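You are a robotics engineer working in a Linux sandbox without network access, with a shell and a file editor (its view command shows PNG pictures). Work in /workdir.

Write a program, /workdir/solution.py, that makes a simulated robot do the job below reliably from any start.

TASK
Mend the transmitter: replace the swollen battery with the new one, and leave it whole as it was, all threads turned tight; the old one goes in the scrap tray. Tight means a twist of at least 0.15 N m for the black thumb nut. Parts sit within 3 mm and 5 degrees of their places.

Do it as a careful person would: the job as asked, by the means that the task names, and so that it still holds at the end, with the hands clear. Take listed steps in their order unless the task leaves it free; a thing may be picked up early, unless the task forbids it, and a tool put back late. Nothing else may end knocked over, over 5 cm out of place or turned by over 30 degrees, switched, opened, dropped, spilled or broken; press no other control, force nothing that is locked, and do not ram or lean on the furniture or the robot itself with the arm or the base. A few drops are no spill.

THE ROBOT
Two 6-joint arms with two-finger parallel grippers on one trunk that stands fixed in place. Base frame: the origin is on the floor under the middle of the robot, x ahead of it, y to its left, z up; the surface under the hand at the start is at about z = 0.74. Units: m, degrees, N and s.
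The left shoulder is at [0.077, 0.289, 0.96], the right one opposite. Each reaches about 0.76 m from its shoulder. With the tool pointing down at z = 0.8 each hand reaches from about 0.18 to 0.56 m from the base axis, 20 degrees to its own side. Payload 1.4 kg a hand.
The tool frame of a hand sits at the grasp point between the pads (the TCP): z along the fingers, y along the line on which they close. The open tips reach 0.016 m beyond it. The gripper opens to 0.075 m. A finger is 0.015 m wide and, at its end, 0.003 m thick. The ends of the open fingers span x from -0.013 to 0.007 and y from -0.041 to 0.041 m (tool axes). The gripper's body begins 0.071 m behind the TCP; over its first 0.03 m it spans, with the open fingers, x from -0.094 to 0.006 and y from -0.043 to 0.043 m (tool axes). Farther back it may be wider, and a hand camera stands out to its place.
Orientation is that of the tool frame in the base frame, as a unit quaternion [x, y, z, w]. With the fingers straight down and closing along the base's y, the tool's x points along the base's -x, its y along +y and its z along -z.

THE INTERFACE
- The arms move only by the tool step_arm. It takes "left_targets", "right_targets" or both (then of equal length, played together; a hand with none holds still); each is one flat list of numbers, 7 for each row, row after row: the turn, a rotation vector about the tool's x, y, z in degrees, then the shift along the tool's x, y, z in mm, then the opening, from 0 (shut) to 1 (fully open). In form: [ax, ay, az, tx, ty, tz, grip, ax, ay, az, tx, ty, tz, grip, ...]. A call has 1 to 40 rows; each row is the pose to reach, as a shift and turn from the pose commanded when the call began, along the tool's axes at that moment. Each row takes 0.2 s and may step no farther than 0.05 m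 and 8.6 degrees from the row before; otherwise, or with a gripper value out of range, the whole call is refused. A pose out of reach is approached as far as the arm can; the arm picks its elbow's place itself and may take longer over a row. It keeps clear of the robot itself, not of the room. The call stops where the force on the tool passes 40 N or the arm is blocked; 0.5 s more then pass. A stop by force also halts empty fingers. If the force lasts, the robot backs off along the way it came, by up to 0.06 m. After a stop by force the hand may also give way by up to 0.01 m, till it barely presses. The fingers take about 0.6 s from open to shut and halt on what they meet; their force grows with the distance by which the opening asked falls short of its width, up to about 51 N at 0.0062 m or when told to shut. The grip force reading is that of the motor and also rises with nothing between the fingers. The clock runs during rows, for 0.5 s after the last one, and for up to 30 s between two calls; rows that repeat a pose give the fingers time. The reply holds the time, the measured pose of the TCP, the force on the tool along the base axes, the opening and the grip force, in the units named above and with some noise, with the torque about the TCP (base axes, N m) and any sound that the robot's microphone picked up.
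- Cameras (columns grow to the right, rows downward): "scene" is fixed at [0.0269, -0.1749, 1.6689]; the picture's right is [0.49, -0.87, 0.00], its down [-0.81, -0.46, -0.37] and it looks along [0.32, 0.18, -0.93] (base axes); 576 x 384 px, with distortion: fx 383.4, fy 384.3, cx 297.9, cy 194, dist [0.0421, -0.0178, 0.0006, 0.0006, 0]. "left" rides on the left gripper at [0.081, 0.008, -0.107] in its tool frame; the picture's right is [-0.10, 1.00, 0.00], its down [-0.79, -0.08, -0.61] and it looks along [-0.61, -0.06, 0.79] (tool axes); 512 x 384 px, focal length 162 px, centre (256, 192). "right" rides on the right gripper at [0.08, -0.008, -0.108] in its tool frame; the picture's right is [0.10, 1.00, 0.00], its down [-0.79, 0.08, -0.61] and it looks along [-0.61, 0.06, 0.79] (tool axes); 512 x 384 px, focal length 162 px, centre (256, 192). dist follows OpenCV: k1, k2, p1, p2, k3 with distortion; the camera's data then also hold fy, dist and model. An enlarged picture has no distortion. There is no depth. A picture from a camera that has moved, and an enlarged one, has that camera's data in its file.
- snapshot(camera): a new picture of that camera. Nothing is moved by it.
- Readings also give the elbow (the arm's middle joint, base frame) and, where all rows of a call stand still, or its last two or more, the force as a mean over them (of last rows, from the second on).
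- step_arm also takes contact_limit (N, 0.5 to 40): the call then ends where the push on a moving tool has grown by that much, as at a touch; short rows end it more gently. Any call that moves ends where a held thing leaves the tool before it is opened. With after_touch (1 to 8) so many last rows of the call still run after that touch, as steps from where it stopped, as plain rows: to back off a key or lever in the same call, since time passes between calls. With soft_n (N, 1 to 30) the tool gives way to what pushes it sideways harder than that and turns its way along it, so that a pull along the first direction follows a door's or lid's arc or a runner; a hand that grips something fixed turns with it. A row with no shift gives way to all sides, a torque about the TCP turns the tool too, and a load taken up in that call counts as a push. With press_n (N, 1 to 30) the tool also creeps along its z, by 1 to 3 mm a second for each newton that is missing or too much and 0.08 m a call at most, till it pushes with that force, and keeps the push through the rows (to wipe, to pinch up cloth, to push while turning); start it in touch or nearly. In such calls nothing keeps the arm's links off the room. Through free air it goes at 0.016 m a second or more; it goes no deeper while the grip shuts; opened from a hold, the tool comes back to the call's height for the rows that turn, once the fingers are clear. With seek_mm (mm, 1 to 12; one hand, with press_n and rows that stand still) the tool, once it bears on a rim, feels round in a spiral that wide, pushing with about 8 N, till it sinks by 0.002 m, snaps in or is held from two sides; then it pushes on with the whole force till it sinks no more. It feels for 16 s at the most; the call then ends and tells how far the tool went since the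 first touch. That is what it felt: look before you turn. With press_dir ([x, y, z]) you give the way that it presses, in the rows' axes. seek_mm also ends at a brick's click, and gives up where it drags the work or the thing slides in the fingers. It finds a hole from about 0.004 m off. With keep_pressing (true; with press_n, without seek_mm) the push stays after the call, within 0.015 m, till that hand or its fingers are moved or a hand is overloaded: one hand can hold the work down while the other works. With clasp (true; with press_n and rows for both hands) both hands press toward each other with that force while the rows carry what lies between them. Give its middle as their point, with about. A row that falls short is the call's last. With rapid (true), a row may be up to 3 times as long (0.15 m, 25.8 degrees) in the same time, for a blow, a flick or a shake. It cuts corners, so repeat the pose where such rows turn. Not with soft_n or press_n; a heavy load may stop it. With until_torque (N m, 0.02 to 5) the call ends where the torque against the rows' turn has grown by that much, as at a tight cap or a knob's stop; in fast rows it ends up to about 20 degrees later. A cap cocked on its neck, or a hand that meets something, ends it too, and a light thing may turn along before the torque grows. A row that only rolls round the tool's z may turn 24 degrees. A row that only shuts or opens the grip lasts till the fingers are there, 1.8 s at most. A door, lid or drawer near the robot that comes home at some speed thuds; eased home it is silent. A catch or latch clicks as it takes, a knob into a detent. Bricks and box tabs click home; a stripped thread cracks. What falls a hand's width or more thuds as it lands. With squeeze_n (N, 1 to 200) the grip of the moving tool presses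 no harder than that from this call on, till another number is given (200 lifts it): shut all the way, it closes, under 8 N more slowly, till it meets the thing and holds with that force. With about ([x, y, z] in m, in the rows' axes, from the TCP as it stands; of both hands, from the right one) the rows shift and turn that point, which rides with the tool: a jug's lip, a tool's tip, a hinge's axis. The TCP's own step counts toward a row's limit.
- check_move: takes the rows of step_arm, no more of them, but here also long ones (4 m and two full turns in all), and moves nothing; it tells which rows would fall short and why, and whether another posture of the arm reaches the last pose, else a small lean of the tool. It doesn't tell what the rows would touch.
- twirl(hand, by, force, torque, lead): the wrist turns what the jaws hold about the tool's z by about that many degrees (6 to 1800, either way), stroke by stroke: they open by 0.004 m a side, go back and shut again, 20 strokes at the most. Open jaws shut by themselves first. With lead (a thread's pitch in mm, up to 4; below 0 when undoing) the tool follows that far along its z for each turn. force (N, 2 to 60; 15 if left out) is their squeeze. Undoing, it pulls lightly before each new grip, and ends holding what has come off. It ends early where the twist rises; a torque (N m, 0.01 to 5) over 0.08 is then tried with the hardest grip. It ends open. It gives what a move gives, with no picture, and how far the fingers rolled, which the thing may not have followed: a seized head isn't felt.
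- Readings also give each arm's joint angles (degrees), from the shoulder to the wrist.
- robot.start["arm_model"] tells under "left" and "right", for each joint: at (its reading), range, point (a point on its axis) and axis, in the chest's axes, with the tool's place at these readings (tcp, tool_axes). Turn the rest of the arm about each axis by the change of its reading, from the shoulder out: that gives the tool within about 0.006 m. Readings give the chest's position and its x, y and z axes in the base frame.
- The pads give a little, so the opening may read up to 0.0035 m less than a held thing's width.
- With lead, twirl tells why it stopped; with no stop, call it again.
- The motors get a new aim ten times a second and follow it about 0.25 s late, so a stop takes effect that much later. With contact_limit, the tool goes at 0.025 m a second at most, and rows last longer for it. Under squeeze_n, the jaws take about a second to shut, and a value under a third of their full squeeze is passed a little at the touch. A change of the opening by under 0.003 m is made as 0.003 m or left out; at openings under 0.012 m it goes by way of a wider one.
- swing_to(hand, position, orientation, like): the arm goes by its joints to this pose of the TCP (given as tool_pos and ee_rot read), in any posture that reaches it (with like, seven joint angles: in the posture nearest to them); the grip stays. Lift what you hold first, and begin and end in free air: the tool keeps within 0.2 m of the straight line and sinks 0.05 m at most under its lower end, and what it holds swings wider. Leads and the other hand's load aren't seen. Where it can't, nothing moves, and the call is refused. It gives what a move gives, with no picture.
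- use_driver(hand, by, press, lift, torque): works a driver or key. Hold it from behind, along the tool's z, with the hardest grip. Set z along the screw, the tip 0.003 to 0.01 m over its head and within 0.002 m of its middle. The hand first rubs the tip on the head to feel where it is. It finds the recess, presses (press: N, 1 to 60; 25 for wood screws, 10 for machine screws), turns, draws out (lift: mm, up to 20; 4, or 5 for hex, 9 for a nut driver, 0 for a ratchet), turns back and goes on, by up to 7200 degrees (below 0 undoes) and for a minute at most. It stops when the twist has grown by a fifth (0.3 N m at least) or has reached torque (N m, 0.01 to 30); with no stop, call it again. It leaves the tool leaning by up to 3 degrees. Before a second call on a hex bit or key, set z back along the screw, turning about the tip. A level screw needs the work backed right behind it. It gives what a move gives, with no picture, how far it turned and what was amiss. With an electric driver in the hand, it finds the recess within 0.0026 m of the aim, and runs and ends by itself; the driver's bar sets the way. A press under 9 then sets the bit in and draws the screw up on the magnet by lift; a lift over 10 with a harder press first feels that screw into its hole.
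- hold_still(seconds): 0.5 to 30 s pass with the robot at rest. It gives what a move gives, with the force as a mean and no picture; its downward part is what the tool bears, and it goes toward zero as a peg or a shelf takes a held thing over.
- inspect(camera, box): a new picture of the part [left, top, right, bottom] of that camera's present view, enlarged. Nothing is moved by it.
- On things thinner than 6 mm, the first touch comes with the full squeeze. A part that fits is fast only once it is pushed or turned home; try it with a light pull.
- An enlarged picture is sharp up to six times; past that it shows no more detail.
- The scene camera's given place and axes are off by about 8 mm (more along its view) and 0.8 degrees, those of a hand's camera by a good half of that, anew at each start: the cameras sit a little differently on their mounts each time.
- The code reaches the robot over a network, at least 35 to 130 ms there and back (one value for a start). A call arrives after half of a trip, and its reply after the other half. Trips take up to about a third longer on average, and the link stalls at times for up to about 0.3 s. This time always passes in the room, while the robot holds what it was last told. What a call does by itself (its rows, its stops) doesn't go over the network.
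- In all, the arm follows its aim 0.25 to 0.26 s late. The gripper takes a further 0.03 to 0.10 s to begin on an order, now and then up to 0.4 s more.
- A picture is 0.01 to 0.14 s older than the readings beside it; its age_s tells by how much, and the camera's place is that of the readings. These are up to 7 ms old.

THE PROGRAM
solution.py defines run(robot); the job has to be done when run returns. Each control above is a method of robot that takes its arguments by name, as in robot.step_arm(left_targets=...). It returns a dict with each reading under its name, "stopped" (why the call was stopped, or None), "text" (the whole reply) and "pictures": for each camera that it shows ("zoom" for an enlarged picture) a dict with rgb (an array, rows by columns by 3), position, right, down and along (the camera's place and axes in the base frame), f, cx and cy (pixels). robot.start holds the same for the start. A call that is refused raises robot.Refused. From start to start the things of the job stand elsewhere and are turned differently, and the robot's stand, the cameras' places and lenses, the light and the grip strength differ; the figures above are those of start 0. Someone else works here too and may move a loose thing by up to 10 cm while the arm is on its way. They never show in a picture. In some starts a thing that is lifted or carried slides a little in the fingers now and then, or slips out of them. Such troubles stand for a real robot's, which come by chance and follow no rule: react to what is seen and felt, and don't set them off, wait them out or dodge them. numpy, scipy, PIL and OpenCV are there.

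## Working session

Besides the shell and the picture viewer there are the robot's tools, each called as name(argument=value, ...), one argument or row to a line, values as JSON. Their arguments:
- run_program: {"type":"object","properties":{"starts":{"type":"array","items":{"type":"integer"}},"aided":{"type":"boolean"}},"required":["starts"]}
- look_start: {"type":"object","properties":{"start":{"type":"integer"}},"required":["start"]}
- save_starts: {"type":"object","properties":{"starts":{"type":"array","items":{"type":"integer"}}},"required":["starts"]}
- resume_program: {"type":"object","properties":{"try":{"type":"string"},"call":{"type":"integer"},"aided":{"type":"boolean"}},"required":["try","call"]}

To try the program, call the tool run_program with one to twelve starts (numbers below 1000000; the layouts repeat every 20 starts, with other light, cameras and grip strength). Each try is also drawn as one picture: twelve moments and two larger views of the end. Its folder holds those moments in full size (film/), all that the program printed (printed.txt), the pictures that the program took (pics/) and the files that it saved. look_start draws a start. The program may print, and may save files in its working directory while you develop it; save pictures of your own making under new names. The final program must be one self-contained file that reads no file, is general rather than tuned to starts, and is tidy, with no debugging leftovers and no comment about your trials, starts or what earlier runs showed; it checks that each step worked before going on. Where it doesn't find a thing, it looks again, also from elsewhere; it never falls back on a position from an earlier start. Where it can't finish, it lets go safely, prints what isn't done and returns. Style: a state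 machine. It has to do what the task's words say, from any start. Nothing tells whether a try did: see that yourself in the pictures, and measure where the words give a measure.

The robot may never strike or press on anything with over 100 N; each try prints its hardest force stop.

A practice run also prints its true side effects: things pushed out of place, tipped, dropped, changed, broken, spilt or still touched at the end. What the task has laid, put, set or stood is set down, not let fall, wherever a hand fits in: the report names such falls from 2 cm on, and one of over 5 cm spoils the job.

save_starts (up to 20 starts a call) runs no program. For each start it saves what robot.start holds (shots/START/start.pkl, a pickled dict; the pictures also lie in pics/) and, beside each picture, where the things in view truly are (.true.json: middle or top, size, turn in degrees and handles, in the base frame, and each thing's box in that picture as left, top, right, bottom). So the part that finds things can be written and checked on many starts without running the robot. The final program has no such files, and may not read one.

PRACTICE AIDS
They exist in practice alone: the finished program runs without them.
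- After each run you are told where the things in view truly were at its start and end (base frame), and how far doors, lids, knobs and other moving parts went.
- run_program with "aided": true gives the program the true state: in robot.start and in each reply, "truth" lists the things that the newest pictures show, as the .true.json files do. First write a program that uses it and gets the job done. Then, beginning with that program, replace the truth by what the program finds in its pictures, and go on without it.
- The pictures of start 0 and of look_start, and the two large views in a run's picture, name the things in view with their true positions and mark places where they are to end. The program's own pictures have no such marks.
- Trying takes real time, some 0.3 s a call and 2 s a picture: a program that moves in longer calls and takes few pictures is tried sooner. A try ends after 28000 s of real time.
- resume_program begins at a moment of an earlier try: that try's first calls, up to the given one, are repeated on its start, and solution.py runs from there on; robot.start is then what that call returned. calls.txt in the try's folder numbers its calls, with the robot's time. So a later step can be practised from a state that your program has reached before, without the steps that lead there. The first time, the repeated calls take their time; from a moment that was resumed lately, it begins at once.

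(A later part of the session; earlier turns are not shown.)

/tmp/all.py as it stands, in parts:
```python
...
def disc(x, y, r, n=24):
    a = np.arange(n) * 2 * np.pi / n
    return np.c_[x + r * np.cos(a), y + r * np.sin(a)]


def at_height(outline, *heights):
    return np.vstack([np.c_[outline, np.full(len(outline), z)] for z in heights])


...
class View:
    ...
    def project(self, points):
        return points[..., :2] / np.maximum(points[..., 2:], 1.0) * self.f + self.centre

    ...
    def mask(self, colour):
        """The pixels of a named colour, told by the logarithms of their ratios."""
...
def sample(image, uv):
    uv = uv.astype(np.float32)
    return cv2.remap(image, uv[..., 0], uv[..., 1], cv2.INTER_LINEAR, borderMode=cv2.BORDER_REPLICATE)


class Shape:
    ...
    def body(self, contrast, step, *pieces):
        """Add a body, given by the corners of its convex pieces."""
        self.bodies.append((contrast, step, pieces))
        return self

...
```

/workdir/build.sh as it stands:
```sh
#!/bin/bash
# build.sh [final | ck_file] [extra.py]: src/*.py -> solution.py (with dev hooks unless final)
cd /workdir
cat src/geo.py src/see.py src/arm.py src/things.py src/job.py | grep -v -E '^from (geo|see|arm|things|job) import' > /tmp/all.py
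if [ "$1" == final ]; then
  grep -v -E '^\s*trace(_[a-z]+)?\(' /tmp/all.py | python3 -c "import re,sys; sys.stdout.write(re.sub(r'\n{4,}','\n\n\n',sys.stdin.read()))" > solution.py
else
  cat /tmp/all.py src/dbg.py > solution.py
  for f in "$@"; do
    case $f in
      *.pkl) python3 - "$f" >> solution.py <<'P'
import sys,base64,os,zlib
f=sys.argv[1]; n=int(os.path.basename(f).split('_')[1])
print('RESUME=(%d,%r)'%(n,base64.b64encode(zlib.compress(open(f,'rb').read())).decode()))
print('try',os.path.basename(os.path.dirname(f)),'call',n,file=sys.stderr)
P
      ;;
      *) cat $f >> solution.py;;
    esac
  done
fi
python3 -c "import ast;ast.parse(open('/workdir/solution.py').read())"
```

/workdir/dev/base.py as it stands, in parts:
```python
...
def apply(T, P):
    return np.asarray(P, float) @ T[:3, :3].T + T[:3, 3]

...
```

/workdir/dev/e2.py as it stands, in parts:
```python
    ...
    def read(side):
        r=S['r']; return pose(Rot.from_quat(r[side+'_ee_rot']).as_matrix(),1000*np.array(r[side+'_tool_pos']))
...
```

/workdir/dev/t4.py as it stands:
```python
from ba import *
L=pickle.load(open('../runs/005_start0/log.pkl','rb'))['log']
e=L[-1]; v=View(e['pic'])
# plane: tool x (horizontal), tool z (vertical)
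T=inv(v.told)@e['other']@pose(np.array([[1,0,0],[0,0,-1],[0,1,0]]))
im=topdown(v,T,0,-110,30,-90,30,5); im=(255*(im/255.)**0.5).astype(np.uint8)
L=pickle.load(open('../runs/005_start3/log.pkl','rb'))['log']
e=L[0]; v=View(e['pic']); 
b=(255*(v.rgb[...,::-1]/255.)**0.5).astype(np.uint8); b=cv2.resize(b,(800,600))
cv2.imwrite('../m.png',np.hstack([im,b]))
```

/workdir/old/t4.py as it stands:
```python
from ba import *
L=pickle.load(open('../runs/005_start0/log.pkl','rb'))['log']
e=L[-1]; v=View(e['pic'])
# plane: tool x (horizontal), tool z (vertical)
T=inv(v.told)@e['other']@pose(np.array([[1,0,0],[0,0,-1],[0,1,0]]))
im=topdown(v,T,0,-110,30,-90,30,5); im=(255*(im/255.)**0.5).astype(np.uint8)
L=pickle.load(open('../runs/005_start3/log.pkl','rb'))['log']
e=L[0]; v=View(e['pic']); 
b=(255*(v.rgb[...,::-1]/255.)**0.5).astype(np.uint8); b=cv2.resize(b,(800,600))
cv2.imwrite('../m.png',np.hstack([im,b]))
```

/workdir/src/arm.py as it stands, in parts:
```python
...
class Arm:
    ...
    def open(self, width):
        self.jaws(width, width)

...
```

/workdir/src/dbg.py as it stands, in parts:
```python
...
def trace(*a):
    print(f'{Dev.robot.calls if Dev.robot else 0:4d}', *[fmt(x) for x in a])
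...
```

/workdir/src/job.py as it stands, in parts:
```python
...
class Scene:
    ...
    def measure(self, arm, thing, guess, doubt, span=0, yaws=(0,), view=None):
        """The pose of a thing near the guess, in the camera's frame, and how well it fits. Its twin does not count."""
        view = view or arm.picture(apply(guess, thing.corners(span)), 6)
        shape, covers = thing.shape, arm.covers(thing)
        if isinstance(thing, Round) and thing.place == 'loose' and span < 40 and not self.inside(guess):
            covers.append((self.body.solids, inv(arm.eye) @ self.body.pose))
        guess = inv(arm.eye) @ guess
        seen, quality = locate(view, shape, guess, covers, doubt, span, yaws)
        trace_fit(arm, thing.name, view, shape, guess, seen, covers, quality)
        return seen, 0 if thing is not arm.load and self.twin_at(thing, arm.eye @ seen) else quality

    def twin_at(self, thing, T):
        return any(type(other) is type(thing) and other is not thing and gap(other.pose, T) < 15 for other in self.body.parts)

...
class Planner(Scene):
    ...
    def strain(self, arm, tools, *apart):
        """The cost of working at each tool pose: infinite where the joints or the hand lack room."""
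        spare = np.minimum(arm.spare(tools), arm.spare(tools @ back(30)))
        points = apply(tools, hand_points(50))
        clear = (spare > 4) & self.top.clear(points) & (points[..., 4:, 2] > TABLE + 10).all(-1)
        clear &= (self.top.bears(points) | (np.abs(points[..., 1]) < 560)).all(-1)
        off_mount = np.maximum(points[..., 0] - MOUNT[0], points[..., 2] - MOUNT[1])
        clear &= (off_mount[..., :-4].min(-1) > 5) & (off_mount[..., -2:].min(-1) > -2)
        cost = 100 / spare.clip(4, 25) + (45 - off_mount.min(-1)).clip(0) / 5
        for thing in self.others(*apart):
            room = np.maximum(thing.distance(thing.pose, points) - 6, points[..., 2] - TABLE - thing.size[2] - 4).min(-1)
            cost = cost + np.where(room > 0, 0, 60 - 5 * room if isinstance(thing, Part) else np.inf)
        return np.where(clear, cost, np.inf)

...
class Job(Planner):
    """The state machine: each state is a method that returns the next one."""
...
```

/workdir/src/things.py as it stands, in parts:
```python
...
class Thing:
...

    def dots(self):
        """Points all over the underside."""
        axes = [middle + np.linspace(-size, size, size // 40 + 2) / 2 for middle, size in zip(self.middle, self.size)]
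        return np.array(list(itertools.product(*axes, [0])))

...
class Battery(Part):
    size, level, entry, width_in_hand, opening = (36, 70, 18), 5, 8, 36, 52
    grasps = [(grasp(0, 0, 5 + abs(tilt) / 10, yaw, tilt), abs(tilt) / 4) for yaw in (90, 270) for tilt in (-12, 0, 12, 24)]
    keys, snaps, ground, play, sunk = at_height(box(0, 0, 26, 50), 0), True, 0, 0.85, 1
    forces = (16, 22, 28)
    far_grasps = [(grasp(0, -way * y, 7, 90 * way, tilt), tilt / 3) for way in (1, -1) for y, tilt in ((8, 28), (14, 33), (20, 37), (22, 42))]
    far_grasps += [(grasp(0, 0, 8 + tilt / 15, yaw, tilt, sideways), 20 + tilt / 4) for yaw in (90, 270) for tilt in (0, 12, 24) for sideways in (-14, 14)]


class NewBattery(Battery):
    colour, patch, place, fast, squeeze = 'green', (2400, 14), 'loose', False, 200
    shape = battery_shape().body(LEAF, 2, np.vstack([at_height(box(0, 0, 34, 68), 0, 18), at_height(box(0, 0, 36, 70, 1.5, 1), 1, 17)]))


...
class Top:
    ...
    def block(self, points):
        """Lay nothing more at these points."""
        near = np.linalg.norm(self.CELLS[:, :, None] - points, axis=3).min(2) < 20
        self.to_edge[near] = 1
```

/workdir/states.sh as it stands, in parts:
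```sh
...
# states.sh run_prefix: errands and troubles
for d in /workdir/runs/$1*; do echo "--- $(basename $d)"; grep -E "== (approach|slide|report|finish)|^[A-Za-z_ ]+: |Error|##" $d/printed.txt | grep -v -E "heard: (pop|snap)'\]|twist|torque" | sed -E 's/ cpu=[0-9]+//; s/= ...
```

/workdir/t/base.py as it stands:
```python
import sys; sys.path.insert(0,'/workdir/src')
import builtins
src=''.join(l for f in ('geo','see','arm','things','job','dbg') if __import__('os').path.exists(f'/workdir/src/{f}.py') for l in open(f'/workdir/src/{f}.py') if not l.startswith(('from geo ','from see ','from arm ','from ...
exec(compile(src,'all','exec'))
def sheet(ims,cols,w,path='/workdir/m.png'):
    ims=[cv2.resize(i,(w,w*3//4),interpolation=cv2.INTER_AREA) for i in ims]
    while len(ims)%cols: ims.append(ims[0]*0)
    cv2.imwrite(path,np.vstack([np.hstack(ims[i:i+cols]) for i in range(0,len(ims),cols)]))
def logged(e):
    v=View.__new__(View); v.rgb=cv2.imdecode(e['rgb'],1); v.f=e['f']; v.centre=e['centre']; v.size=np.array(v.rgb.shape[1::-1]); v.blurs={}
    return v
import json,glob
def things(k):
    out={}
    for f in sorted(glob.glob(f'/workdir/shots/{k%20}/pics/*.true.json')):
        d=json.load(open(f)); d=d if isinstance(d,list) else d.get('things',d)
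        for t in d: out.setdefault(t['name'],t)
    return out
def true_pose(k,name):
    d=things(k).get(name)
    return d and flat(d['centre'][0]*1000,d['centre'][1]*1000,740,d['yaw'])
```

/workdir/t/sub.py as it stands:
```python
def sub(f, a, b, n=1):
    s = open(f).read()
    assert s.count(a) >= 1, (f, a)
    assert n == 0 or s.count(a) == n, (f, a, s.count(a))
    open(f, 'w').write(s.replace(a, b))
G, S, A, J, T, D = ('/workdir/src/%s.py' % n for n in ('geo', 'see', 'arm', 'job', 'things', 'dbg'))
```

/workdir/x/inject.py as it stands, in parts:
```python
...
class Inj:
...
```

```bash
cd /workdir && cat > /tmp/e.py <<'EOF'
exec(open('/workdir/t/sub.py').read())
sub(J, "60 - 5 * room if isinstance(thing, Part) else np.inf)", "np.inf if thing is self.body else 60 - 5 * room)")
EOF
python3 /tmp/e.py && cd t && python3 t4.py 14 3 15 2>&1 | grep -E "^----|TROUBLE|relay|plan" | sed -E 's/ +0 plan //; s/ battery//' | tr '\n' ';' | sed 's/----/\n/g'; cd ..; cat > x/others.py <<'EOF'
Inj.p_drop = {'thumb nut': 0.15, 'face plate': 0.25, 'screen board': 0.3, 'swollen battery': 0.35, 'new battery': 0.35}; Inj.most = 2; Inj.p_move = 0.2; PAD = 2500
STOP = lambda job, name: job.troubles >= 6 + Inj.drops or job.errands > 50
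EOF
./build.sh x/inject.py x/others.py
```

```text
 14;swollen tray 12.43 left [-0.0 -0.0 21.0 y-90.0 t0.0] tray;new seat 135.50 right [-0.0 32.7 18.9 y90.0 t42.0] table;     relay [340.0 80.0 740.0 y150.0 t0.0];new seat 14.80 left [-0.0 -0.0 21.0 y-90.0 t0.0] seat;
 3;swollen tray 14.76 left [0.0 3.3 21.9 y-90.0 t12.0] tray;new seat 62.59 right [3.5 -6.5 23.8 y-96.1 t27.6] table;     relay [340.0 -20.0 740.0 y-60.0 t0.0];new seat 12.74 left [-0.0 -0.0 21.0 y-90.0 t0.0] seat;
 15;swollen tray 10.72 right [-0.0 -0.0 21.0 y-90.0 t0.0] tray;new seat 36.98 right [-0.0 -6.5 22.0 y-90.0 t24.0] seat;
```

run_program(
  starts=[0,3,13,14,15,7,11,2],
  aided=true,
)

```text
start 0: the program ran to its end; ended at 1123 s after 874 calls; force stops 0; side effects: rc swollen was dropped, not set down; picture: runs/032_start0/film.png
truly, at the start (base frame, m): transmitter housing middle [0.392, 0.073, 0.766], turned -52.0 degrees; screen board middle [0.362, 0.05, 0.774], turned -52.0 degrees; orange key pad middle [0.337, 0.03, 0.776], turned -52.0 degrees; white face plate middle [0.362, 0.05, 0.785], turned -52.0 degrees; new battery middle [0.463, -0.201, 0.749], turned 60.0 degrees; black thumb nut middle [0.293, 0.074, 0.786], turned -52.0 degrees; black thumb nut middle [0.369, -0.024, 0.786], turned -52.0 degrees; blue stick knob middle [0.339, 0.105, 0.79], turned -52.0 degrees; blue stick knob middle [0.411, 0.014, 0.79], turned -52.0 degrees; scrap top [0.285, -0.22, 0.744], turned -90.0 degrees; scrap tray middle [0.285, -0.22, 0.754], turned -90.0 degrees; leaflet middle [0.682, 0.009, 0.873], turned -95.0 degrees
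truly, at the end (base frame, m): transmitter housing middle [0.386, 0.069, 0.766], turned -58.0 degrees; screen board middle [0.354, 0.049, 0.774], turned -58.0 degrees; orange key pad middle [0.327, 0.032, 0.776], turned -57.0 degrees; white face plate middle [0.354, 0.05, 0.785], turned -58.0 degrees; black thumb nut middle [0.287, 0.08, 0.786], turned -19.0 degrees; black thumb nut middle [0.354, -0.025, 0.786], turned -115.0 degrees; blue stick knob middle [0.337, 0.107, 0.79], turned -28.0 degrees; blue stick knob middle [0.399, 0.009, 0.79], turned 34.0 degrees; swollen battery middle [0.238, -0.07, 0.749], turned 45.0 degrees; scrap top [0.285, -0.22, 0.744], turned -90.0 degrees; scrap tray middle [0.285, -0.22, 0.754], turned -90.0 degrees

start 3: the program ran to its end; ended at 1200 s after 971 calls; force stops 0; side effects: none; picture: runs/032_start3/film.png
truly, at the start (base frame, m): transmitter housing middle [0.325, 0.171, 0.766], turned -134.0 degrees; screen board middle [0.298, 0.197, 0.774], turned -134.0 degrees; orange key pad middle [0.275, 0.219, 0.776], turned -134.0 degrees; white face plate middle [0.298, 0.197, 0.785], turned -134.0 degrees; new battery middle [0.597, -0.078, 0.749], turned -121.0 degrees; black thumb nut middle [0.313, 0.27, 0.786], turned -134.0 degrees; black thumb nut middle [0.226, 0.181, 0.786], turned -134.0 degrees; blue stick knob middle [0.35, 0.228, 0.79], turned -134.0 degrees; blue stick knob middle [0.269, 0.144, 0.79], turned -134.0 degrees; scrap top [0.285, -0.17, 0.744], turned -90.0 degrees; scrap tray middle [0.285, -0.17, 0.754], turned -90.0 degrees; leaflet middle [0.63, 0.213, 0.873], turned -85.0 degrees
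truly, at the end (base frame, m): transmitter housing middle [0.325, 0.173, 0.766], turned -135.0 degrees; screen board middle [0.298, 0.2, 0.774], turned -135.0 degrees; orange key pad middle [0.275, 0.222, 0.776], turned -135.0 degrees; white face plate middle [0.298, 0.199, 0.785], turned -135.0 degrees; black thumb nut middle [0.314, 0.272, 0.786], turned -121.0 degrees; black thumb nut middle [0.226, 0.184, 0.786], turned -105.0 degrees; blue stick knob middle [0.351, 0.229, 0.79], turned -162.0 degrees; blue stick knob middle [0.269, 0.147, 0.79], turned -133.0 degrees; swollen battery middle [0.286, -0.172, 0.753], turned 92.0 degrees; scrap top [0.285, -0.17, 0.744], turned -90.0 degrees; scrap tray middle [0.285, -0.17, 0.754], turned -90.0 degrees; leaflet middle [0.63, 0.213, 0.873], turned -85.0 degrees

start 13: the program ran to its end; ended at 897 s after 526 calls; force stops 2, the hardest at 40 N; side effects: rc scrap was pushed out of place; rc swollen was dropped, not set down; picture: runs/032_start13/film.png
truly, at the start (base frame, m): transmitter housing middle [0.368, 0.163, 0.766], turned -96.0 degrees; screen board middle [0.33, 0.167, 0.774], turned -96.0 degrees; orange key pad middle [0.299, 0.171, 0.776], turned -96.0 degrees; white face plate middle [0.33, 0.167, 0.785], turned -96.0 degrees; new battery middle [0.48, -0.013, 0.749], turned -156.0 degrees; black thumb nut middle [0.297, 0.233, 0.786], turned -96.0 degrees; black thumb nut middle [0.284, 0.11, 0.786], turned -96.0 degrees; blue stick knob middle [0.352, 0.223, 0.79], turned -96.0 degrees; blue stick knob middle [0.34, 0.108, 0.79], turned -96.0 degrees; scrap top [0.268, -0.049, 0.744], turned -91.0 degrees; scrap tray middle [0.268, -0.049, 0.754], turned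 -91.0 degrees; leaflet middle [0.688, -0.045, 0.873], turned -82.0 degrees
truly, at the end (base frame, m): transmitter housing middle [0.408, -0.01, 0.766], turned -85.0 degrees; screen board middle [0.484, 0.357, 0.748], turned 175.0 degrees; orange key pad middle [0.487, 0.388, 0.75], turned 175.0 degrees; white face plate middle [0.321, 0.384, 0.752], turned -5.0 degrees; new battery middle [0.366, 0.641, 0.749], turned 57.0 degrees; black thumb nut middle [0.391, 0.501, 0.747], turned 59.0 degrees; black thumb nut middle [0.488, 0.026, 0.747], turned -18.0 degrees; blue stick knob middle [0.522, 0.251, 0.749], turned -96.0 degrees; blue stick knob middle [0.338, 0.504, 0.749], turned -35.0 degrees; swollen battery middle [0.37, -0.008, 0.758], turned 95.0 degrees; scrap top [0.256, -0.138, 0.744], turned -129.0 degrees

start 14: the program ran to its end; ended at 1053 s after 859 calls; force stops 0; side effects: none; picture: runs/032_start14/film.png
truly, at the start (base frame, m): transmitter housing middle [0.512, 0.282, 0.766], turned -137.0 degrees; screen board middle [0.486, 0.31, 0.774], turned -137.0 degrees; orange key pad middle [0.465, 0.333, 0.776], turned -137.0 degrees; white face plate middle [0.486, 0.31, 0.785], turned -137.0 degrees; new battery middle [0.651, 0.025, 0.749], turned 104.0 degrees; black thumb nut middle [0.504, 0.381, 0.786], turned -137.0 degrees; black thumb nut middle [0.414, 0.296, 0.786], turned -137.0 degrees; blue stick knob middle [0.54, 0.338, 0.79], turned -137.0 degrees; blue stick knob middle [0.455, 0.258, 0.79], turned -137.0 degrees; scrap top [0.447, -0.002, 0.744], turned 110.0 degrees; scrap tray middle [0.447, -0.002, 0.754], turned 110.0 degrees
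truly, at the end (base frame, m): transmitter housing middle [0.505, 0.288, 0.766], turned -136.0 degrees; screen board middle [0.478, 0.315, 0.774], turned -136.0 degrees; orange key pad middle [0.456, 0.338, 0.776], turned -136.0 degrees; white face plate middle [0.479, 0.315, 0.785], turned -136.0 degrees; black thumb nut middle [0.495, 0.387, 0.786], turned -63.0 degrees; black thumb nut middle [0.406, 0.3, 0.786], turned -106.0 degrees; blue stick knob middle [0.531, 0.344, 0.79], turned -167.0 degrees; blue stick knob middle [0.448, 0.263, 0.79], turned -134.0 degrees; swollen battery middle [0.449, -0.011, 0.753], turned 140.0 degrees; scrap top [0.45, -0.005, 0.744], turned 110.0 degrees

start 15: the program ran to its end; ended at 1169 s after 1014 calls; force stops 0; side effects: none; picture: runs/032_start15/film.png
truly, at the start (base frame, m): transmitter housing middle [0.39, 0.045, 0.766], turned -87.0 degrees; screen board middle [0.353, 0.043, 0.774], turned -87.0 degrees; orange key pad middle [0.321, 0.041, 0.776], turned -87.0 degrees; white face plate middle [0.353, 0.043, 0.785], turned -87.0 degrees; new battery middle [0.632, -0.226, 0.749], turned -125.0 degrees; black thumb nut middle [0.31, 0.103, 0.786], turned -87.0 degrees; black thumb nut middle [0.316, -0.021, 0.786], turned -87.0 degrees; blue stick knob middle [0.366, 0.102, 0.79], turned -87.0 degrees; blue stick knob middle [0.372, -0.014, 0.79], turned -87.0 degrees; scrap top [0.335, -0.27, 0.744], turned -90.0 degrees; scrap tray middle [0.335, -0.27, 0.754], turned -90.0 degrees; leaflet middle [0.652, 0.127, 0.873], turned -84.0 degrees
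truly, at the end (base frame, m): transmitter housing middle [0.378, 0.046, 0.766], turned -93.0 degrees; screen board middle [0.341, 0.048, 0.774], turned -93.0 degrees; orange key pad middle [0.309, 0.05, 0.776], turned -93.0 degrees; white face plate middle [0.341, 0.049, 0.785], turned -93.0 degrees; black thumb nut middle [0.304, 0.112, 0.786], turned 104.0 degrees; black thumb nut middle [0.298, -0.012, 0.786], turned -78.0 degrees; blue stick knob middle [0.36, 0.105, 0.79], turned -125.0 degrees; blue stick knob middle [0.354, -0.01, 0.79], turned -91.0 degrees; swollen battery middle [0.328, -0.27, 0.753], turned -138.0 degrees; scrap top [0.336, -0.268, 0.744], turned -90.0 degrees; scrap tray middle [0.336, -0.268, 0.754], turned -90.0 degrees

start 7: the program ran to its end; ended at 1069 s after 878 calls; force stops 0; side effects: none; picture: runs/032_start7/film.png
truly, at the start (base frame, m): transmitter housing middle [0.452, 0.298, 0.766], turned -122.0 degrees; screen board middle [0.42, 0.318, 0.774], turned -122.0 degrees; orange key pad middle [0.393, 0.335, 0.776], turned -122.0 degrees; white face plate middle [0.42, 0.318, 0.785], turned -122.0 degrees; new battery middle [0.443, 0.093, 0.749], turned 94.0 degrees; black thumb nut middle [0.419, 0.392, 0.786], turned -122.0 degrees; black thumb nut middle [0.353, 0.287, 0.786], turned -122.0 degrees; blue stick knob middle [0.464, 0.359, 0.79], turned -122.0 degrees; blue stick knob middle [0.403, 0.261, 0.79], turned -122.0 degrees; scrap top [0.477, -0.092, 0.744], turned 91.0 degrees; scrap tray middle [0.477, -0.092, 0.754], turned 91.0 degrees
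truly, at the end (base frame, m): transmitter housing middle [0.442, 0.303, 0.766], turned -118.0 degrees; screen board middle [0.409, 0.321, 0.774], turned -118.0 degrees; orange key pad middle [0.381, 0.336, 0.776], turned -118.0 degrees; white face plate middle [0.409, 0.321, 0.785], turned -119.0 degrees; black thumb nut middle [0.403, 0.395, 0.786], turned -102.0 degrees; black thumb nut middle [0.345, 0.285, 0.786], turned -41.0 degrees; blue stick knob middle [0.451, 0.364, 0.79], turned -78.0 degrees; blue stick knob middle [0.396, 0.262, 0.79], turned -119.0 degrees; swollen battery middle [0.478, -0.098, 0.753], turned -135.0 degrees; scrap top [0.475, -0.096, 0.744], turned 91.0 degrees; scrap tray middle [0.475, -0.096, 0.754], turned 91.0 degrees

start 11: the program ran to its end; ended at 1126 s after 912 calls; force stops 0; side effects: none; picture: runs/032_start11/film.png
truly, at the start (base frame, m): transmitter housing middle [0.475, 0.154, 0.766], turned -97.0 degrees; screen board middle [0.438, 0.159, 0.774], turned -97.0 degrees; orange key pad middle [0.406, 0.162, 0.776], turned -97.0 degrees; white face plate middle [0.438, 0.159, 0.785], turned -97.0 degrees; new battery middle [0.423, -0.048, 0.749], turned 150.0 degrees; black thumb nut middle [0.406, 0.225, 0.786], turned -97.0 degrees; black thumb nut middle [0.391, 0.102, 0.786], turned -97.0 degrees; blue stick knob middle [0.461, 0.214, 0.79], turned -97.0 degrees; blue stick knob middle [0.447, 0.099, 0.79], turned -97.0 degrees; scrap top [0.335, -0.22, 0.744], turned -90.0 degrees; scrap tray middle [0.335, -0.22, 0.754], turned -90.0 degrees
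truly, at the end (base frame, m): transmitter housing middle [0.463, 0.155, 0.766], turned -97.0 degrees; screen board middle [0.426, 0.16, 0.774], turned -97.0 degrees; orange key pad middle [0.395, 0.163, 0.776], turned -97.0 degrees; white face plate middle [0.427, 0.159, 0.785], turned -97.0 degrees; black thumb nut middle [0.393, 0.226, 0.786], turned -87.0 degrees; black thumb nut middle [0.379, 0.103, 0.786], turned -55.0 degrees; blue stick knob middle [0.449, 0.215, 0.79], turned -99.0 degrees; blue stick knob middle [0.435, 0.1, 0.79], turned -31.0 degrees; swollen battery middle [0.326, -0.225, 0.753], turned -166.0 degrees; scrap top [0.335, -0.22, 0.744], turned -90.0 degrees; scrap tray middle [0.335, -0.22, 0.754], turned -90.0 degrees

start 2: the program ran to its end; ended at 1057 s after 935 calls; force stops 0; side effects: none; picture: runs/032_start2/film.png
truly, at the start (base frame, m): transmitter housing middle [0.419, 0.285, 0.766], turned -118.0 degrees; screen board middle [0.386, 0.303, 0.774], turned -118.0 degrees; orange key pad middle [0.358, 0.317, 0.776], turned -118.0 degrees; white face plate middle [0.386, 0.303, 0.785], turned -118.0 degrees; new battery middle [0.497, 0.026, 0.749], turned -138.0 degrees; black thumb nut middle [0.38, 0.376, 0.786], turned -118.0 degrees; black thumb nut middle [0.322, 0.266, 0.786], turned -118.0 degrees; blue stick knob middle [0.427, 0.347, 0.79], turned -118.0 degrees; blue stick knob middle [0.374, 0.244, 0.79], turned -118.0 degrees; scrap top [0.464, -0.15, 0.744], turned 33.0 degrees; scrap tray middle [0.464, -0.15, 0.754], turned 33.0 degrees
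truly, at the end (base frame, m): transmitter housing middle [0.412, 0.289, 0.766], turned -117.0 degrees; screen board middle [0.378, 0.306, 0.774], turned -117.0 degrees; orange key pad middle [0.35, 0.32, 0.776], turned -116.0 degrees; white face plate middle [0.379, 0.306, 0.785], turned -117.0 degrees; black thumb nut middle [0.371, 0.379, 0.786], turned -69.0 degrees; black thumb nut middle [0.315, 0.268, 0.786], turned -111.0 degrees; blue stick knob middle [0.419, 0.35, 0.79], turned -115.0 degrees; blue stick knob middle [0.367, 0.246, 0.79], turned -117.0 degrees; swollen battery middle [0.463, -0.154, 0.753], turned 179.0 degrees; scrap top [0.464, -0.15, 0.744], turned 33.0 degrees; scrap tray middle [0.464, -0.15, 0.754], turned 33.0 degrees
```

```bash
cd /workdir; for d in runs/032*; do echo "--- $d"; grep -E "INJECT|^[a-z_]+: |Error|STOPPED|Not done|whole" $d/printed.txt | sed -E 's/ +/ /g' | cut -c1-110 | uniq -c | head -14; done
```

```text
--- runs/032_start0
      1  283 INJECT drop swollen battery 8
      1 carry: the swollen battery has left the fingers
      1  338 INJECT drop new battery 4
      1 carry: the new battery has left the fingers
      1 The battery is changed and the transmitter is whole.
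--- runs/032_start11
      1  142 INJECT drop thumb nut 9
      1 carry: the thumb nut has left the fingers
      1  241 INJECT drop face plate 1
      1 carry: the face plate has left the fingers
      1  394 INJECT move screen board [298.0 202.9 740.0 y-179.6 t0.0] [272.8 114.9 740.0 y-170.1 t0.0]
      1  446 INJECT move face plate [439.4 362.3 740.0 y-0.1 t0.0] [503.4 374.8 740.0 y-10.3 t0.0]
      1 The battery is changed and the transmitter is whole.
--- runs/032_start13
      1  222 INJECT drop thumb nut 9
      1 carry: the thumb nut has left the fingers
      1  291 INJECT drop swollen battery 4
      1 carry: the swollen battery has left the fingers
      1 insert: the new battery cannot be brought over its seat
      3 set_down: something lies under the new battery
      1 pick: the fingers have missed the new battery
      1 recover: the transmitter is nowhere to be seen
      1 STOPPED
--- runs/032_start14
      1  159 INJECT drop thumb nut 12
      1 carry: the thumb nut has left the fingers
      1  259 INJECT drop face plate 6
      1 carry: the face plate has left the fingers
      1 The battery is changed and the transmitter is whole.
--- runs/032_start15
      1 set_down: the thumb nut has left the fingers
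      1  285 INJECT drop screen board 4
      1 carry: the screen board has left the fingers
      1  305 INJECT drop screen board 13
      1 carry: the screen board has left the fingers
      1  555 INJECT move face plate [335.6 241.9 740.0 y-179.8 t0.0] [330.7 312.4 740.0 y175.6 t0.0]
      1 The battery is changed and the transmitter is whole.
--- runs/032_start2
      1  245 INJECT drop face plate 11
      1 carry: the face plate has left the fingers
      1  295 INJECT move swollen battery [299.3 40.6 740.0 y-150.1 t0.0] [338.5 -30.4 740.0 y-123.9 t0.0]
      1  370 INJECT move screen board [339.4 141.3 740.0 y-119.9 t0.0] [333.7 51.0 740.0 y-139.3 t0.0]
      1 carry: the thumb nut has left the fingers
      1 The battery is changed and the transmitter is whole.
--- runs/032_start3
      1  297 INJECT drop screen board 13
      1 carry: the screen board has left the fingers
      1  324 INJECT drop screen board 1
      1 carry: the screen board has left the fingers
      1  472 INJECT move screen board [430.7 487.9 740.0 y32.2 t0.0] [500.1 540.9 740.0 y8.8 t0.0]
      1  820 INJECT move stick knob [435.2 340.0 740.7 y-179.7 t0.2] [390.5 421.7 740.7 y-179.7 t0.2]
      1 The battery is changed and the transmitter is whole.
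--- runs/032_start7
      1  306 INJECT move new battery [442.0 93.0 738.1 y92.8 t1.1] [388.5 42.3 738.1 y96.9 t1.1]
      1  484 INJECT move thumb nut [296.3 338.7 739.7 y-149.8 t0.5] [258.5 271.0 739.7 y-149.8 t0.5]
      1 The battery is changed and the transmitter is whole.
```

```bash
cd /workdir && grep -n -E "==|plan |fit (swollen|scrap)|truth swollen|INJECT|ground|##" runs/032_start0/printed.txt | awk -F: '{$1=""; print}' | awk '/^ *[0-9]+/{n=$1} n>290 && n<380' | sed -E 's/ +/ /g; s/ lean.*//; s/ cpu=[0-9]+//' | cut -c1-140 | head -60
```

```text
 293 fit swollen battery q=0.80 d [ 24.2 -12.4 -4.1] [ 0.1 -0.2 59.3] at [465.1 -204.1 735.9 y59.3 t0.2]
 293 fit swollen battery q=0.80 d [ 28.6 -7.3 -32. ] [ 0.2 -0.1 59.3] at [465.0 -204.1 736.0 y59.3 t0.2]
 293 fit swollen battery q=0.78 d [ 28.9 -17.5 -28. ] [-17.1 9. 58.9] at [465.3 -203.7 735.7 y59.3 t1.7]
 293 fit swollen battery q=0.81 d [ 28. 2.9 -31.5] [17.3 -8.1 59.1] at [464.3 -204.9 737.4 y59.3 t2.3]
 293 fit swollen battery q=0.78 d [ 34.2 -8.7 -17.1] [ -9.9 -12.1 59.2] at [462.6 -205.5 740.2 y60.1 t5.8]
 293 fit swollen battery q=0.76 d [ 16.6 -7. -41.5] [ 9.3 15.1 58.2] at [466.1 -203.8 734.6 y58.8 t3.1]
 293 == plan t=448 swollen battery tray
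 293 plan swollen battery tray 101.46 right [0.0 3.3 21.9 y90.0 t12.0] tray
 293 == approach t=448 swollen battery tray
 295 fit swollen battery q=0.75 d [ 0.9 1.8 -0.8] [-1.1 -2. -0.3] at [466.7 -199.0 739.2 y59.1 t2.3]
 296 fit swollen battery q=0.78 d [ 1. 1.6 -0.9] [-1.1 -2.3 -0.2] at [466.8 -199.0 739.1 y59.2 t2.5]
 296 == pick t=466 swollen battery tray
 298 fit swollen battery q=0.75 d [-1.3 -1. -0.3] [-0.1 -0.1 -0.4] at [464.6 -202.2 739.7 y58.8 t0.2]
 299 fit swollen battery q=0.72 d [-1.2 -1.1 -0.4] [-0.2 -0.2 -0.4] at [464.7 -202.3 739.6 y58.8 t0.2]
 306 == lift t=478 swollen battery tray
 308 fit swollen battery q=0.71 d [ 0.5 -0.1 0.5] [ 0.1 0.1 -0. ] at [463.7 -202.1 754.2 y58.7 t0.7]
 308 == carry t=479 swollen battery tray
 310 fit swollen battery q=0.69 d [ 0.1 0.1 -0. ] [ 0.2 -0.1 0.2] at [281.3 -223.5 777.0 y15.3 t0.4]
 311 fit scrap tray q=0.90 d [-2.2 -3.4 -0.9] [-0.4 0.1 0.2] at [286.5 -224.2 739.1 y88.9 t0.4]
 311 == set_down t=483 swollen battery tray
 316 ground -0.23
 316 == release t=488 swollen battery tray
 319 fit swollen battery q=0.68 d [0. 0.8 1. ] [-0.3 -0.8 0.1] at [283.9 -224.4 744.8 y15.4 t0.5]
 320 fit swollen battery q=0.64 d [-0.1 0.7 1. ] [-0.3 -0.5 0. ] at [283.8 -224.5 744.7 y15.3 t0.2]
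 320 == plan t=491 swollen battery tray
 320 plan new battery seat 36.72 right [0.0 0.0 21.0 y90.0 t0.0] table
 320 == approach t=491 new battery table
 329 == plan t=553 new battery table
 329 plan new battery seat 17.30 right [-0.0 -3.3 21.9 y-90.0 t12.0] seat
 329 == approach t=553 new battery seat
 331 == pick t=559 new battery seat
 336 == lift t=564 new battery seat
 338 == carry t=565 new battery seat
 338 INJECT drop new battery 4
 truth swollen battery [238. -70. 749.] yaw 45.0 tilt 0 rel [ 22.3 -167.2 9. ]
 341 == recover t=569 new battery seat
 343 == find t=571 new battery seat
 348 == plan t=580 new battery seat
 348 plan new battery seat 17.30 right [-0.0 -3.3 21.9 y-90.0 t12.0] seat
 348 == approach t=580 new battery seat
 350 == pick t=585 new battery seat
 354 == lift t=589 new battery seat
 356 == carry t=590 new battery seat
 359 == insert t=595 new battery seat
```

```bash
cd /workdir && grep -E "==|plan |fit (swollen|scrap|new|trans)|truth (swollen|new)|INJECT|ground|##|^[a-z_]+: " runs/032_start13/printed.txt | awk '/^ *[0-9]+/{n=$1} n>290 && n<440' | sed -E 's/ +/ /g; s/ lean.*//; s/ cpu=[0-9]+//; s/ d \[.* at / /' | awk '/ fit /{if($1==l) next; l=$1} {print}' | cut -c1-150 | head -100
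```

```text
 291 fit transmitter q=0.90 [323.0 172.1 739.8 y-89.8 t0.3]
 291 == carry t=414 swollen battery tray
 291 INJECT drop swollen battery 4
 truth new battery [480. -13. 749.] yaw -156.0 tilt 0 rel [170.4 166.7 9. ]
 truth swollen battery [327. 181. 761.] yaw 78.0 tilt 165 rel [-12.5 0.5 21. ]
carry: the swollen battery has left the fingers
 294 == recover t=419 swollen battery tray
 296 == find t=421 swollen battery tray
 298 fit swollen battery q=0.75 [484.8 7.5 737.7 y-151.0 t0.6]
 301 fit swollen battery q=0.83 [484.5 4.1 736.6 y-150.8 t0.7]
 301 == plan t=436 swollen battery tray
 301 plan swollen battery tray 75.14 right [-0.0 -0.0 21.0 y-90.0 t0.0] tray
 301 == approach t=436 swollen battery tray
 304 fit swollen battery q=0.82 [476.4 -0.8 741.2 y-152.7 t0.9]
 304 == pick t=454 swollen battery tray
 306 fit swollen battery q=0.83 [477.0 -2.7 741.4 y-152.9 t0.1]
 311 == lift t=462 swollen battery tray
 313 fit swollen battery q=0.75 [474.5 -4.2 749.4 y-152.8 t1.0]
 313 == carry t=464 swollen battery tray
 315 fit swollen battery q=0.71 [278.7 -53.9 777.3 y-150.3 t0.7]
 316 fit scrap tray q=0.99 [259.9 -37.4 737.6 y92.0 t0.8]
 316 == carry t=468 swollen battery tray
 318 fit swollen battery q=0.75 [259.4 -37.6 777.5 y-14.9 t0.4]
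 319 fit scrap tray q=0.96 [260.8 -32.8 734.0 y92.0 t1.1]
 319 == set_down t=476 swollen battery tray
 324 ground -4.84
 324 == release t=481 swollen battery tray
 327 fit swollen battery q=0.84 [258.9 -35.1 740.4 y-15.1 t1.2]
 327 == plan t=483 swollen battery tray
 327 plan new battery seat 33.51 left [-0.0 -6.5 22.0 y-90.0 t24.0] seat
 327 == approach t=483 new battery seat
 330 fit new battery q=0.00 [499.0 19.4 746.0 y-145.8 t0.4]
 331 fit new battery q=0.31 [564.9 -9.0 724.2 y-167.8 t1.6]
 333 fit new battery q=0.00 [500.6 -78.1 741.4 y108.7 t0.1]
 334 fit new battery q=0.46 [614.4 -88.3 716.9 y36.3 t9.4]
 337 fit new battery q=0.97 [278.4 -49.7 741.3 y-13.9 t0.8]
 337 == plan t=552 new battery seat
 337 plan new battery seat 33.66 right [-0.0 -0.0 21.0 y-90.0 t0.0] table
 337 == approach t=552 new battery table
 340 fit new battery q=0.81 [258.1 -33.4 736.1 y-15.3 t5.5]
 340 == plan t=562 new battery table
 340 plan new battery seat 33.83 right [-0.0 -0.0 21.0 y-90.0 t0.0] table
 340 == approach t=562 new battery table
 342 fit new battery q=0.89 [260.0 -34.2 738.8 y-15.1 t0.8]
 342 == pick t=566 new battery table
 344 fit new battery q=0.95 [259.1 -34.1 739.2 y-15.0 t0.9]
 347 == lift t=572 new battery table
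 349 fit new battery q=0.93 [260.1 -34.2 753.7 y-15.0 t0.9]
 349 == carry t=573 new battery table
 351 fit new battery q=1.00 [379.4 -18.4 772.6 y-30.3 t0.6]
 351 == set_down t=577 new battery table
 357 ground -6.18
 357 == release t=582 new battery table
 360 fit new battery q=0.98 [379.1 -22.0 735.7 y-29.8 t0.7]
 360 == plan t=584 new battery table
 360 plan new battery seat 13.47 left [-0.0 -0.0 21.0 y-90.0 t0.0] seat
 360 == approach t=584 new battery seat
 363 fit new battery q=0.90 [386.9 -24.0 738.1 y-28.3 t1.1]
 363 == pick t=595 new battery seat
 365 fit new battery q=0.91 [388.2 -21.6 740.6 y-28.0 t0.4]
 368 == lift t=600 new battery seat
 370 fit new battery q=0.96 [386.9 -20.2 751.6 y-28.0 t0.7]
 370 == carry t=601 new battery seat
 372 fit new battery q=0.97 [322.9 174.4 787.8 y-89.9 t0.1]
 373 fit transmitter q=0.94 [323.2 174.5 742.2 y-89.5 t0.8]
 373 == insert t=606 new battery seat
 375 fit new battery q=0.84 [322.2 174.5 771.4 y-89.4 t0.3]
insert: the new battery cannot be brought over its seat
 417 == recover t=640 new battery seat
 418 == carry t=642 new battery table
 420 fit new battery q=0.89 [359.6 59.7 774.4 y-90.6 t9.6]
 420 == set_down t=645 new battery table
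 425 ground 28.31
set_down: something lies under the new battery
 425 == recover t=650 new battery table
 426 == carry t=652 new battery table
 428 fit new battery q=0.90 [376.0 32.9 774.2 y-90.7 t8.6]
 428 == set_down t=655 new battery table
 431 ground 33.19
set_down: something lies under the new battery
 431 == recover t=658 new battery table
 432 == carry t=660 new battery table
 434 fit new battery q=0.85 [370.9 -45.5 772.7 y-30.4 t7.0]
 434 == set_down t=665 new battery table
 437 ground 30.10
set_down: something lies under the new battery
 437 == recover t=669 new battery table
 438 == carry t=671 new battery table
```

```bash
cd /workdir && cat > /tmp/e.py <<'EOF'
exec(open('/workdir/t/sub.py').read())
sub(T, '''    def dots(self):
''', '''    def is_itself(self, view, seen):
        """Whether what has its outline in a picture also has its colour."""
        return True

    def dots(self):
''')
sub(T, '''for sideways in (-14, 14)]

''', '''for sideways in (-14, 14)]

    def is_itself(self, view, seen):
        face = view.project(apply(seen, at_height(disc(0, -8, 13), 18)))
        return (sample(view.mask('green').astype(np.float32), face[None]).mean() > 0.3) == (self.colour == 'green')

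''')
sub(J, "        return seen, 0 if thing is not arm.load and self.twin_at(thing, arm.eye @ seen) else quality\n",
       "        mistaken = thing is not arm.load and (self.twin_at(thing, arm.eye @ seen) or not thing.is_itself(view, seen))\n        return seen, 0 if mistaken else quality\n")
EOF
python3 /tmp/e.py; for s in 15 2; do grep -B9 -A14 -E "^(set_down|carry): the thumb" runs/032_start$s/printed.txt | sed -E 's/ +/ /g; s/ lead.*//; s/ lean.*//' | awk '/ fit /{if($1==l) next; l=$1} {print}' | cut -c1-130; echo; done
cat > t/t24.py <<'EOF'
from base import *
import pickle
res={}
for d in sorted(glob.glob('/workdir/runs/03[02]_*')+glob.glob('/workdir/runs/027_*')):
    for e in pickle.load(open(d+'/log.pkl','rb')):
        if 'battery' in e['name'] and e['quality']>0.6:
            v=logged(e); face=v.project(apply(e['T'],at_height(disc(0,-8,13),18)))
            g=sample(v.mask('green').astype(np.float32),face[None]).mean()
            res.setdefault(e['name'],[]).append((round(float(g),2),d[-11:],e['call'],round(e['quality'],2)))
for n,r in res.items():
    r.sort(); print(n,len(r)); print('  low',r[:8]); print('  high',[x for x in r if 0.1<x[0]<0.6][:30], len([x for x in r if x[0]>=0.6]), {x[1] for x in r if x[0]>=0.6} if 'swo' in n else '')
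EOF
cd t; python3 t24.py
```

```text
 137 == lift t=192 cpu=12 thumb nut table
 138 . l t194 [306.1 91.4 825.2 y-107.2 t0.7] F [ 0.5 0.1 -1.5] Mz -0.02 w20.9
 139 fit thumb nut q=0.98 d [ 0.4 -0.6 -1.2] [ 0.1 0.1 -0. ] at [305.6 90.8 807.7 y-84.8 t0.4]
 139 == carry t=194 cpu=12 thumb nut table
 140 . l t198 [457.8 342.4 791.9 y-82.7 t1.0] F [-0.1 0.1 0.5] Mz 0.01 w20.9
 141 fit thumb nut q=0.97 d [-0. -0.1 -0. ] [ 0. -0. 0.] at [457.6 341.7 774.4 y-60.3 t0.6]
 141 == set_down t=198 cpu=13 thumb nut table
 142 ## step_arm ['stopped in row 3 (left hand): the held thing left the tool; the commanded pose is now the measured one']
 142 . l t200 [457.7 340.1 762.3 y-82.2 t0.5] F [-1.5 0.9 0.3] Mz -0.01 w0.0
set_down: the thumb nut has left the fingers
 143 == recover t=200 cpu=13 thumb nut table
 144 . l t202 [458.0 340.1 762.8 y-82.3 t0.5] F [ 0.9 -0.4 0.3] Mz 0.03 w50.0
 145 . l t204 [455.1 339.5 843.8 y-82.2 t0.7] F [ 0.7 0.4 -1.5] Mz 0.0 w50.0
 145 == find t=204 cpu=13 thumb nut table
 147 fit thumb nut q=0.59 d [-1.3 -3.2 3.5] [0. 0. 0.] at [484.4 320.2 743.5 y0.0 t0.0]
 148 . l t212 [418.0 320.7 871.1 y-176.9 t0.4] F [-2.7 -0.4 -0.2] Mz 0.01 w50.0
 150 fit thumb nut q=0.45 d [ 7.7 -2.9 -11.8] [0. 0. 0.] at [484.8 316.3 728.2 y0.0 t0.0]
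 150 == plan t=212 cpu=17 thumb nut table

 629 . l t777 [296.8 534.1 757.8 y-120.3 t0.3] F [ 0.1 -0.1 6.4] Mz -0.01 w37.6
 630 . l t778 [297.0 533.4 758.0 y-120.1 t0.5] F [-0.6 -0.8 1.2] Mz -0.01 w20.9
 631 fit thumb nut q=0.94 d [-3.8 -0.1 0. ] [0. 0. 3.] at [298.8 536.6 741.9 y-117.1 t0.5]
 631 == lift t=778 cpu=47 thumb nut seat
 632 . l t780 [297.4 534.6 778.5 y-120.1 t0.4] F [ 0.5 -0.2 -0.9] Mz 0.04 w20.9
 633 fit thumb nut q=1.00 d [0. 0.1 0.1] [-0. 0. -0.] at [299.3 537.7 762.5 y-117.1 t0.4]
 633 == carry t=780 cpu=47 thumb nut seat
 634 ## step_arm ['stopped in row 4 (left hand): the held thing left the tool; the commanded pose is now the measured one']
 634 . l t782 [305.4 525.9 844.5 y-122.2 t0.6] F [0.1 0.6 0.3] Mz 0.0 w0.0
carry: the thumb nut has left the fingers
 635 == recover t=782 cpu=47 thumb nut seat
 636 . l t784 [305.5 526.0 844.6 y-122.2 t0.6] F [-0.1 0.7 -0.6] Mz -0.02 w50.2
 637 . l t784 [305.2 526.5 844.6 y-122.1 t0.6] F [-1.3 -1.9 -1.1] Mz 0.01 w50.2
 637 == find t=784 cpu=47 thumb nut seat
 639 fit thumb nut q=1.00 d [-0.5 -0.3 1.6] [ 0. 0. -0.] at [302.6 542.0 741.6 y-0.0 t0.0]
 640 . l t787 [320.1 558.6 872.0 y-134.9 t0.2] F [-1.8 -1.7 -1.8] Mz 0.03 w50.2
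 642 fit thumb nut q=1.00 d [-0.5 -0.2 1.6] [-0. -0. 0.] at [303.2 541.5 741.6 y0.0 t0.0]
 642 == plan t=787 cpu=47 thumb nut seat
 642 plan thumb nut seat 12.00 left [-0.0 -0.0 16.0 y-90.0 t0.0] seat
 642 == approach t=787 cpu=47 thumb nut seat
 643 . l t790 [302.9 540.0 794.7 y-90.0 t0.1] F [-1.8 -0.3 1.1] Mz -0.01 w37.3
 644 fit thumb nut q=0.98 d [1.7 0.6 1. ] [0. 0. 0.] at [304.8 542.0 742.6 y0.0 t0.0]
 644 == pick t=790 cpu=47 thumb nut seat
 645 . l t792 [303.9 541.1 776.4 y-89.9 t0.0] F [ 0.1 -0.4 1.6] Mz -0.01 w37.3

new battery 341
  low [(0.2, '030_start19', 13, 0.9), (0.29, '027_start16', 13, 0.99), (0.29, '030_start16', 13, 0.99), (0.33, '/032_start7', 311, 0.77), (0.33, '/032_start7', 311, 0.77), (0.44, '032_start14', 325, 0.9), (0.58, '032_start15', 479, 0.85), (0.63, '/030_start6', 392, 0.98)]
  high [(0.2, '030_start19', 13, 0.9), (0.29, '027_start16', 13, 0.99), (0.29, '030_start16', 13, 0.99), (0.33, '/032_start7', 311, 0.77), (0.33, '/032_start7', 311, 0.77), (0.44, '032_start14', 325, 0.9), (0.58, '032_start15', 479, 0.85)] 334 
swollen battery 213
  low [(0.0, '/027_start2', 281, 0.87), (0.0, '/027_start2', 284, 0.85), (0.0, '/027_start2', 290, 0.91), (0.0, '/027_start2', 293, 0.91), (0.0, '/027_start2', 295, 0.9), (0.0, '/027_start2', 299, 0.8), (0.0, '/027_start2', 301, 0.8), (0.0, '/027_start2', 309, 0.94)]
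  high [] 34 {'032_start13', '/032_start0'}
```

```bash
cd /workdir && sed -i "s/face\[None\]).mean() > 0.3)/face[None]).mean() > 0.1)/" src/things.py && cat > x/pad.py <<'EOF'
PAD = 2500
STOP = lambda job, name: job.troubles >= 5 or job.errands > 40
_to_do, _press = Job.to_do, Job.press
def to_do(self):
    b = self.body
    if b.plate.place == 'loose' and not getattr(self, 'pad_out', 0):
        if b.pad.place != 'loose': return [(b.pad, 'table')]
        self.pad_out = 1; b.pad.place, b.pad.fast = 'seat', True
        self.top.block(apply(b.pad.pose, b.pad.dots()))
        trace('INJECT pad out')
    return _to_do(self)
def press(self):
    part = self.part
    if part.presses == 0 and part is not self.body.knobs[1]:
        part.forces = (0.5,); trace('INJECT weak press')
    elif 'forces' in part.__dict__: del part.forces
    return _press(self)
Job.to_do, Job.press = to_do, press
EOF
./build.sh x/pad.py
```

```text
(no output)
```

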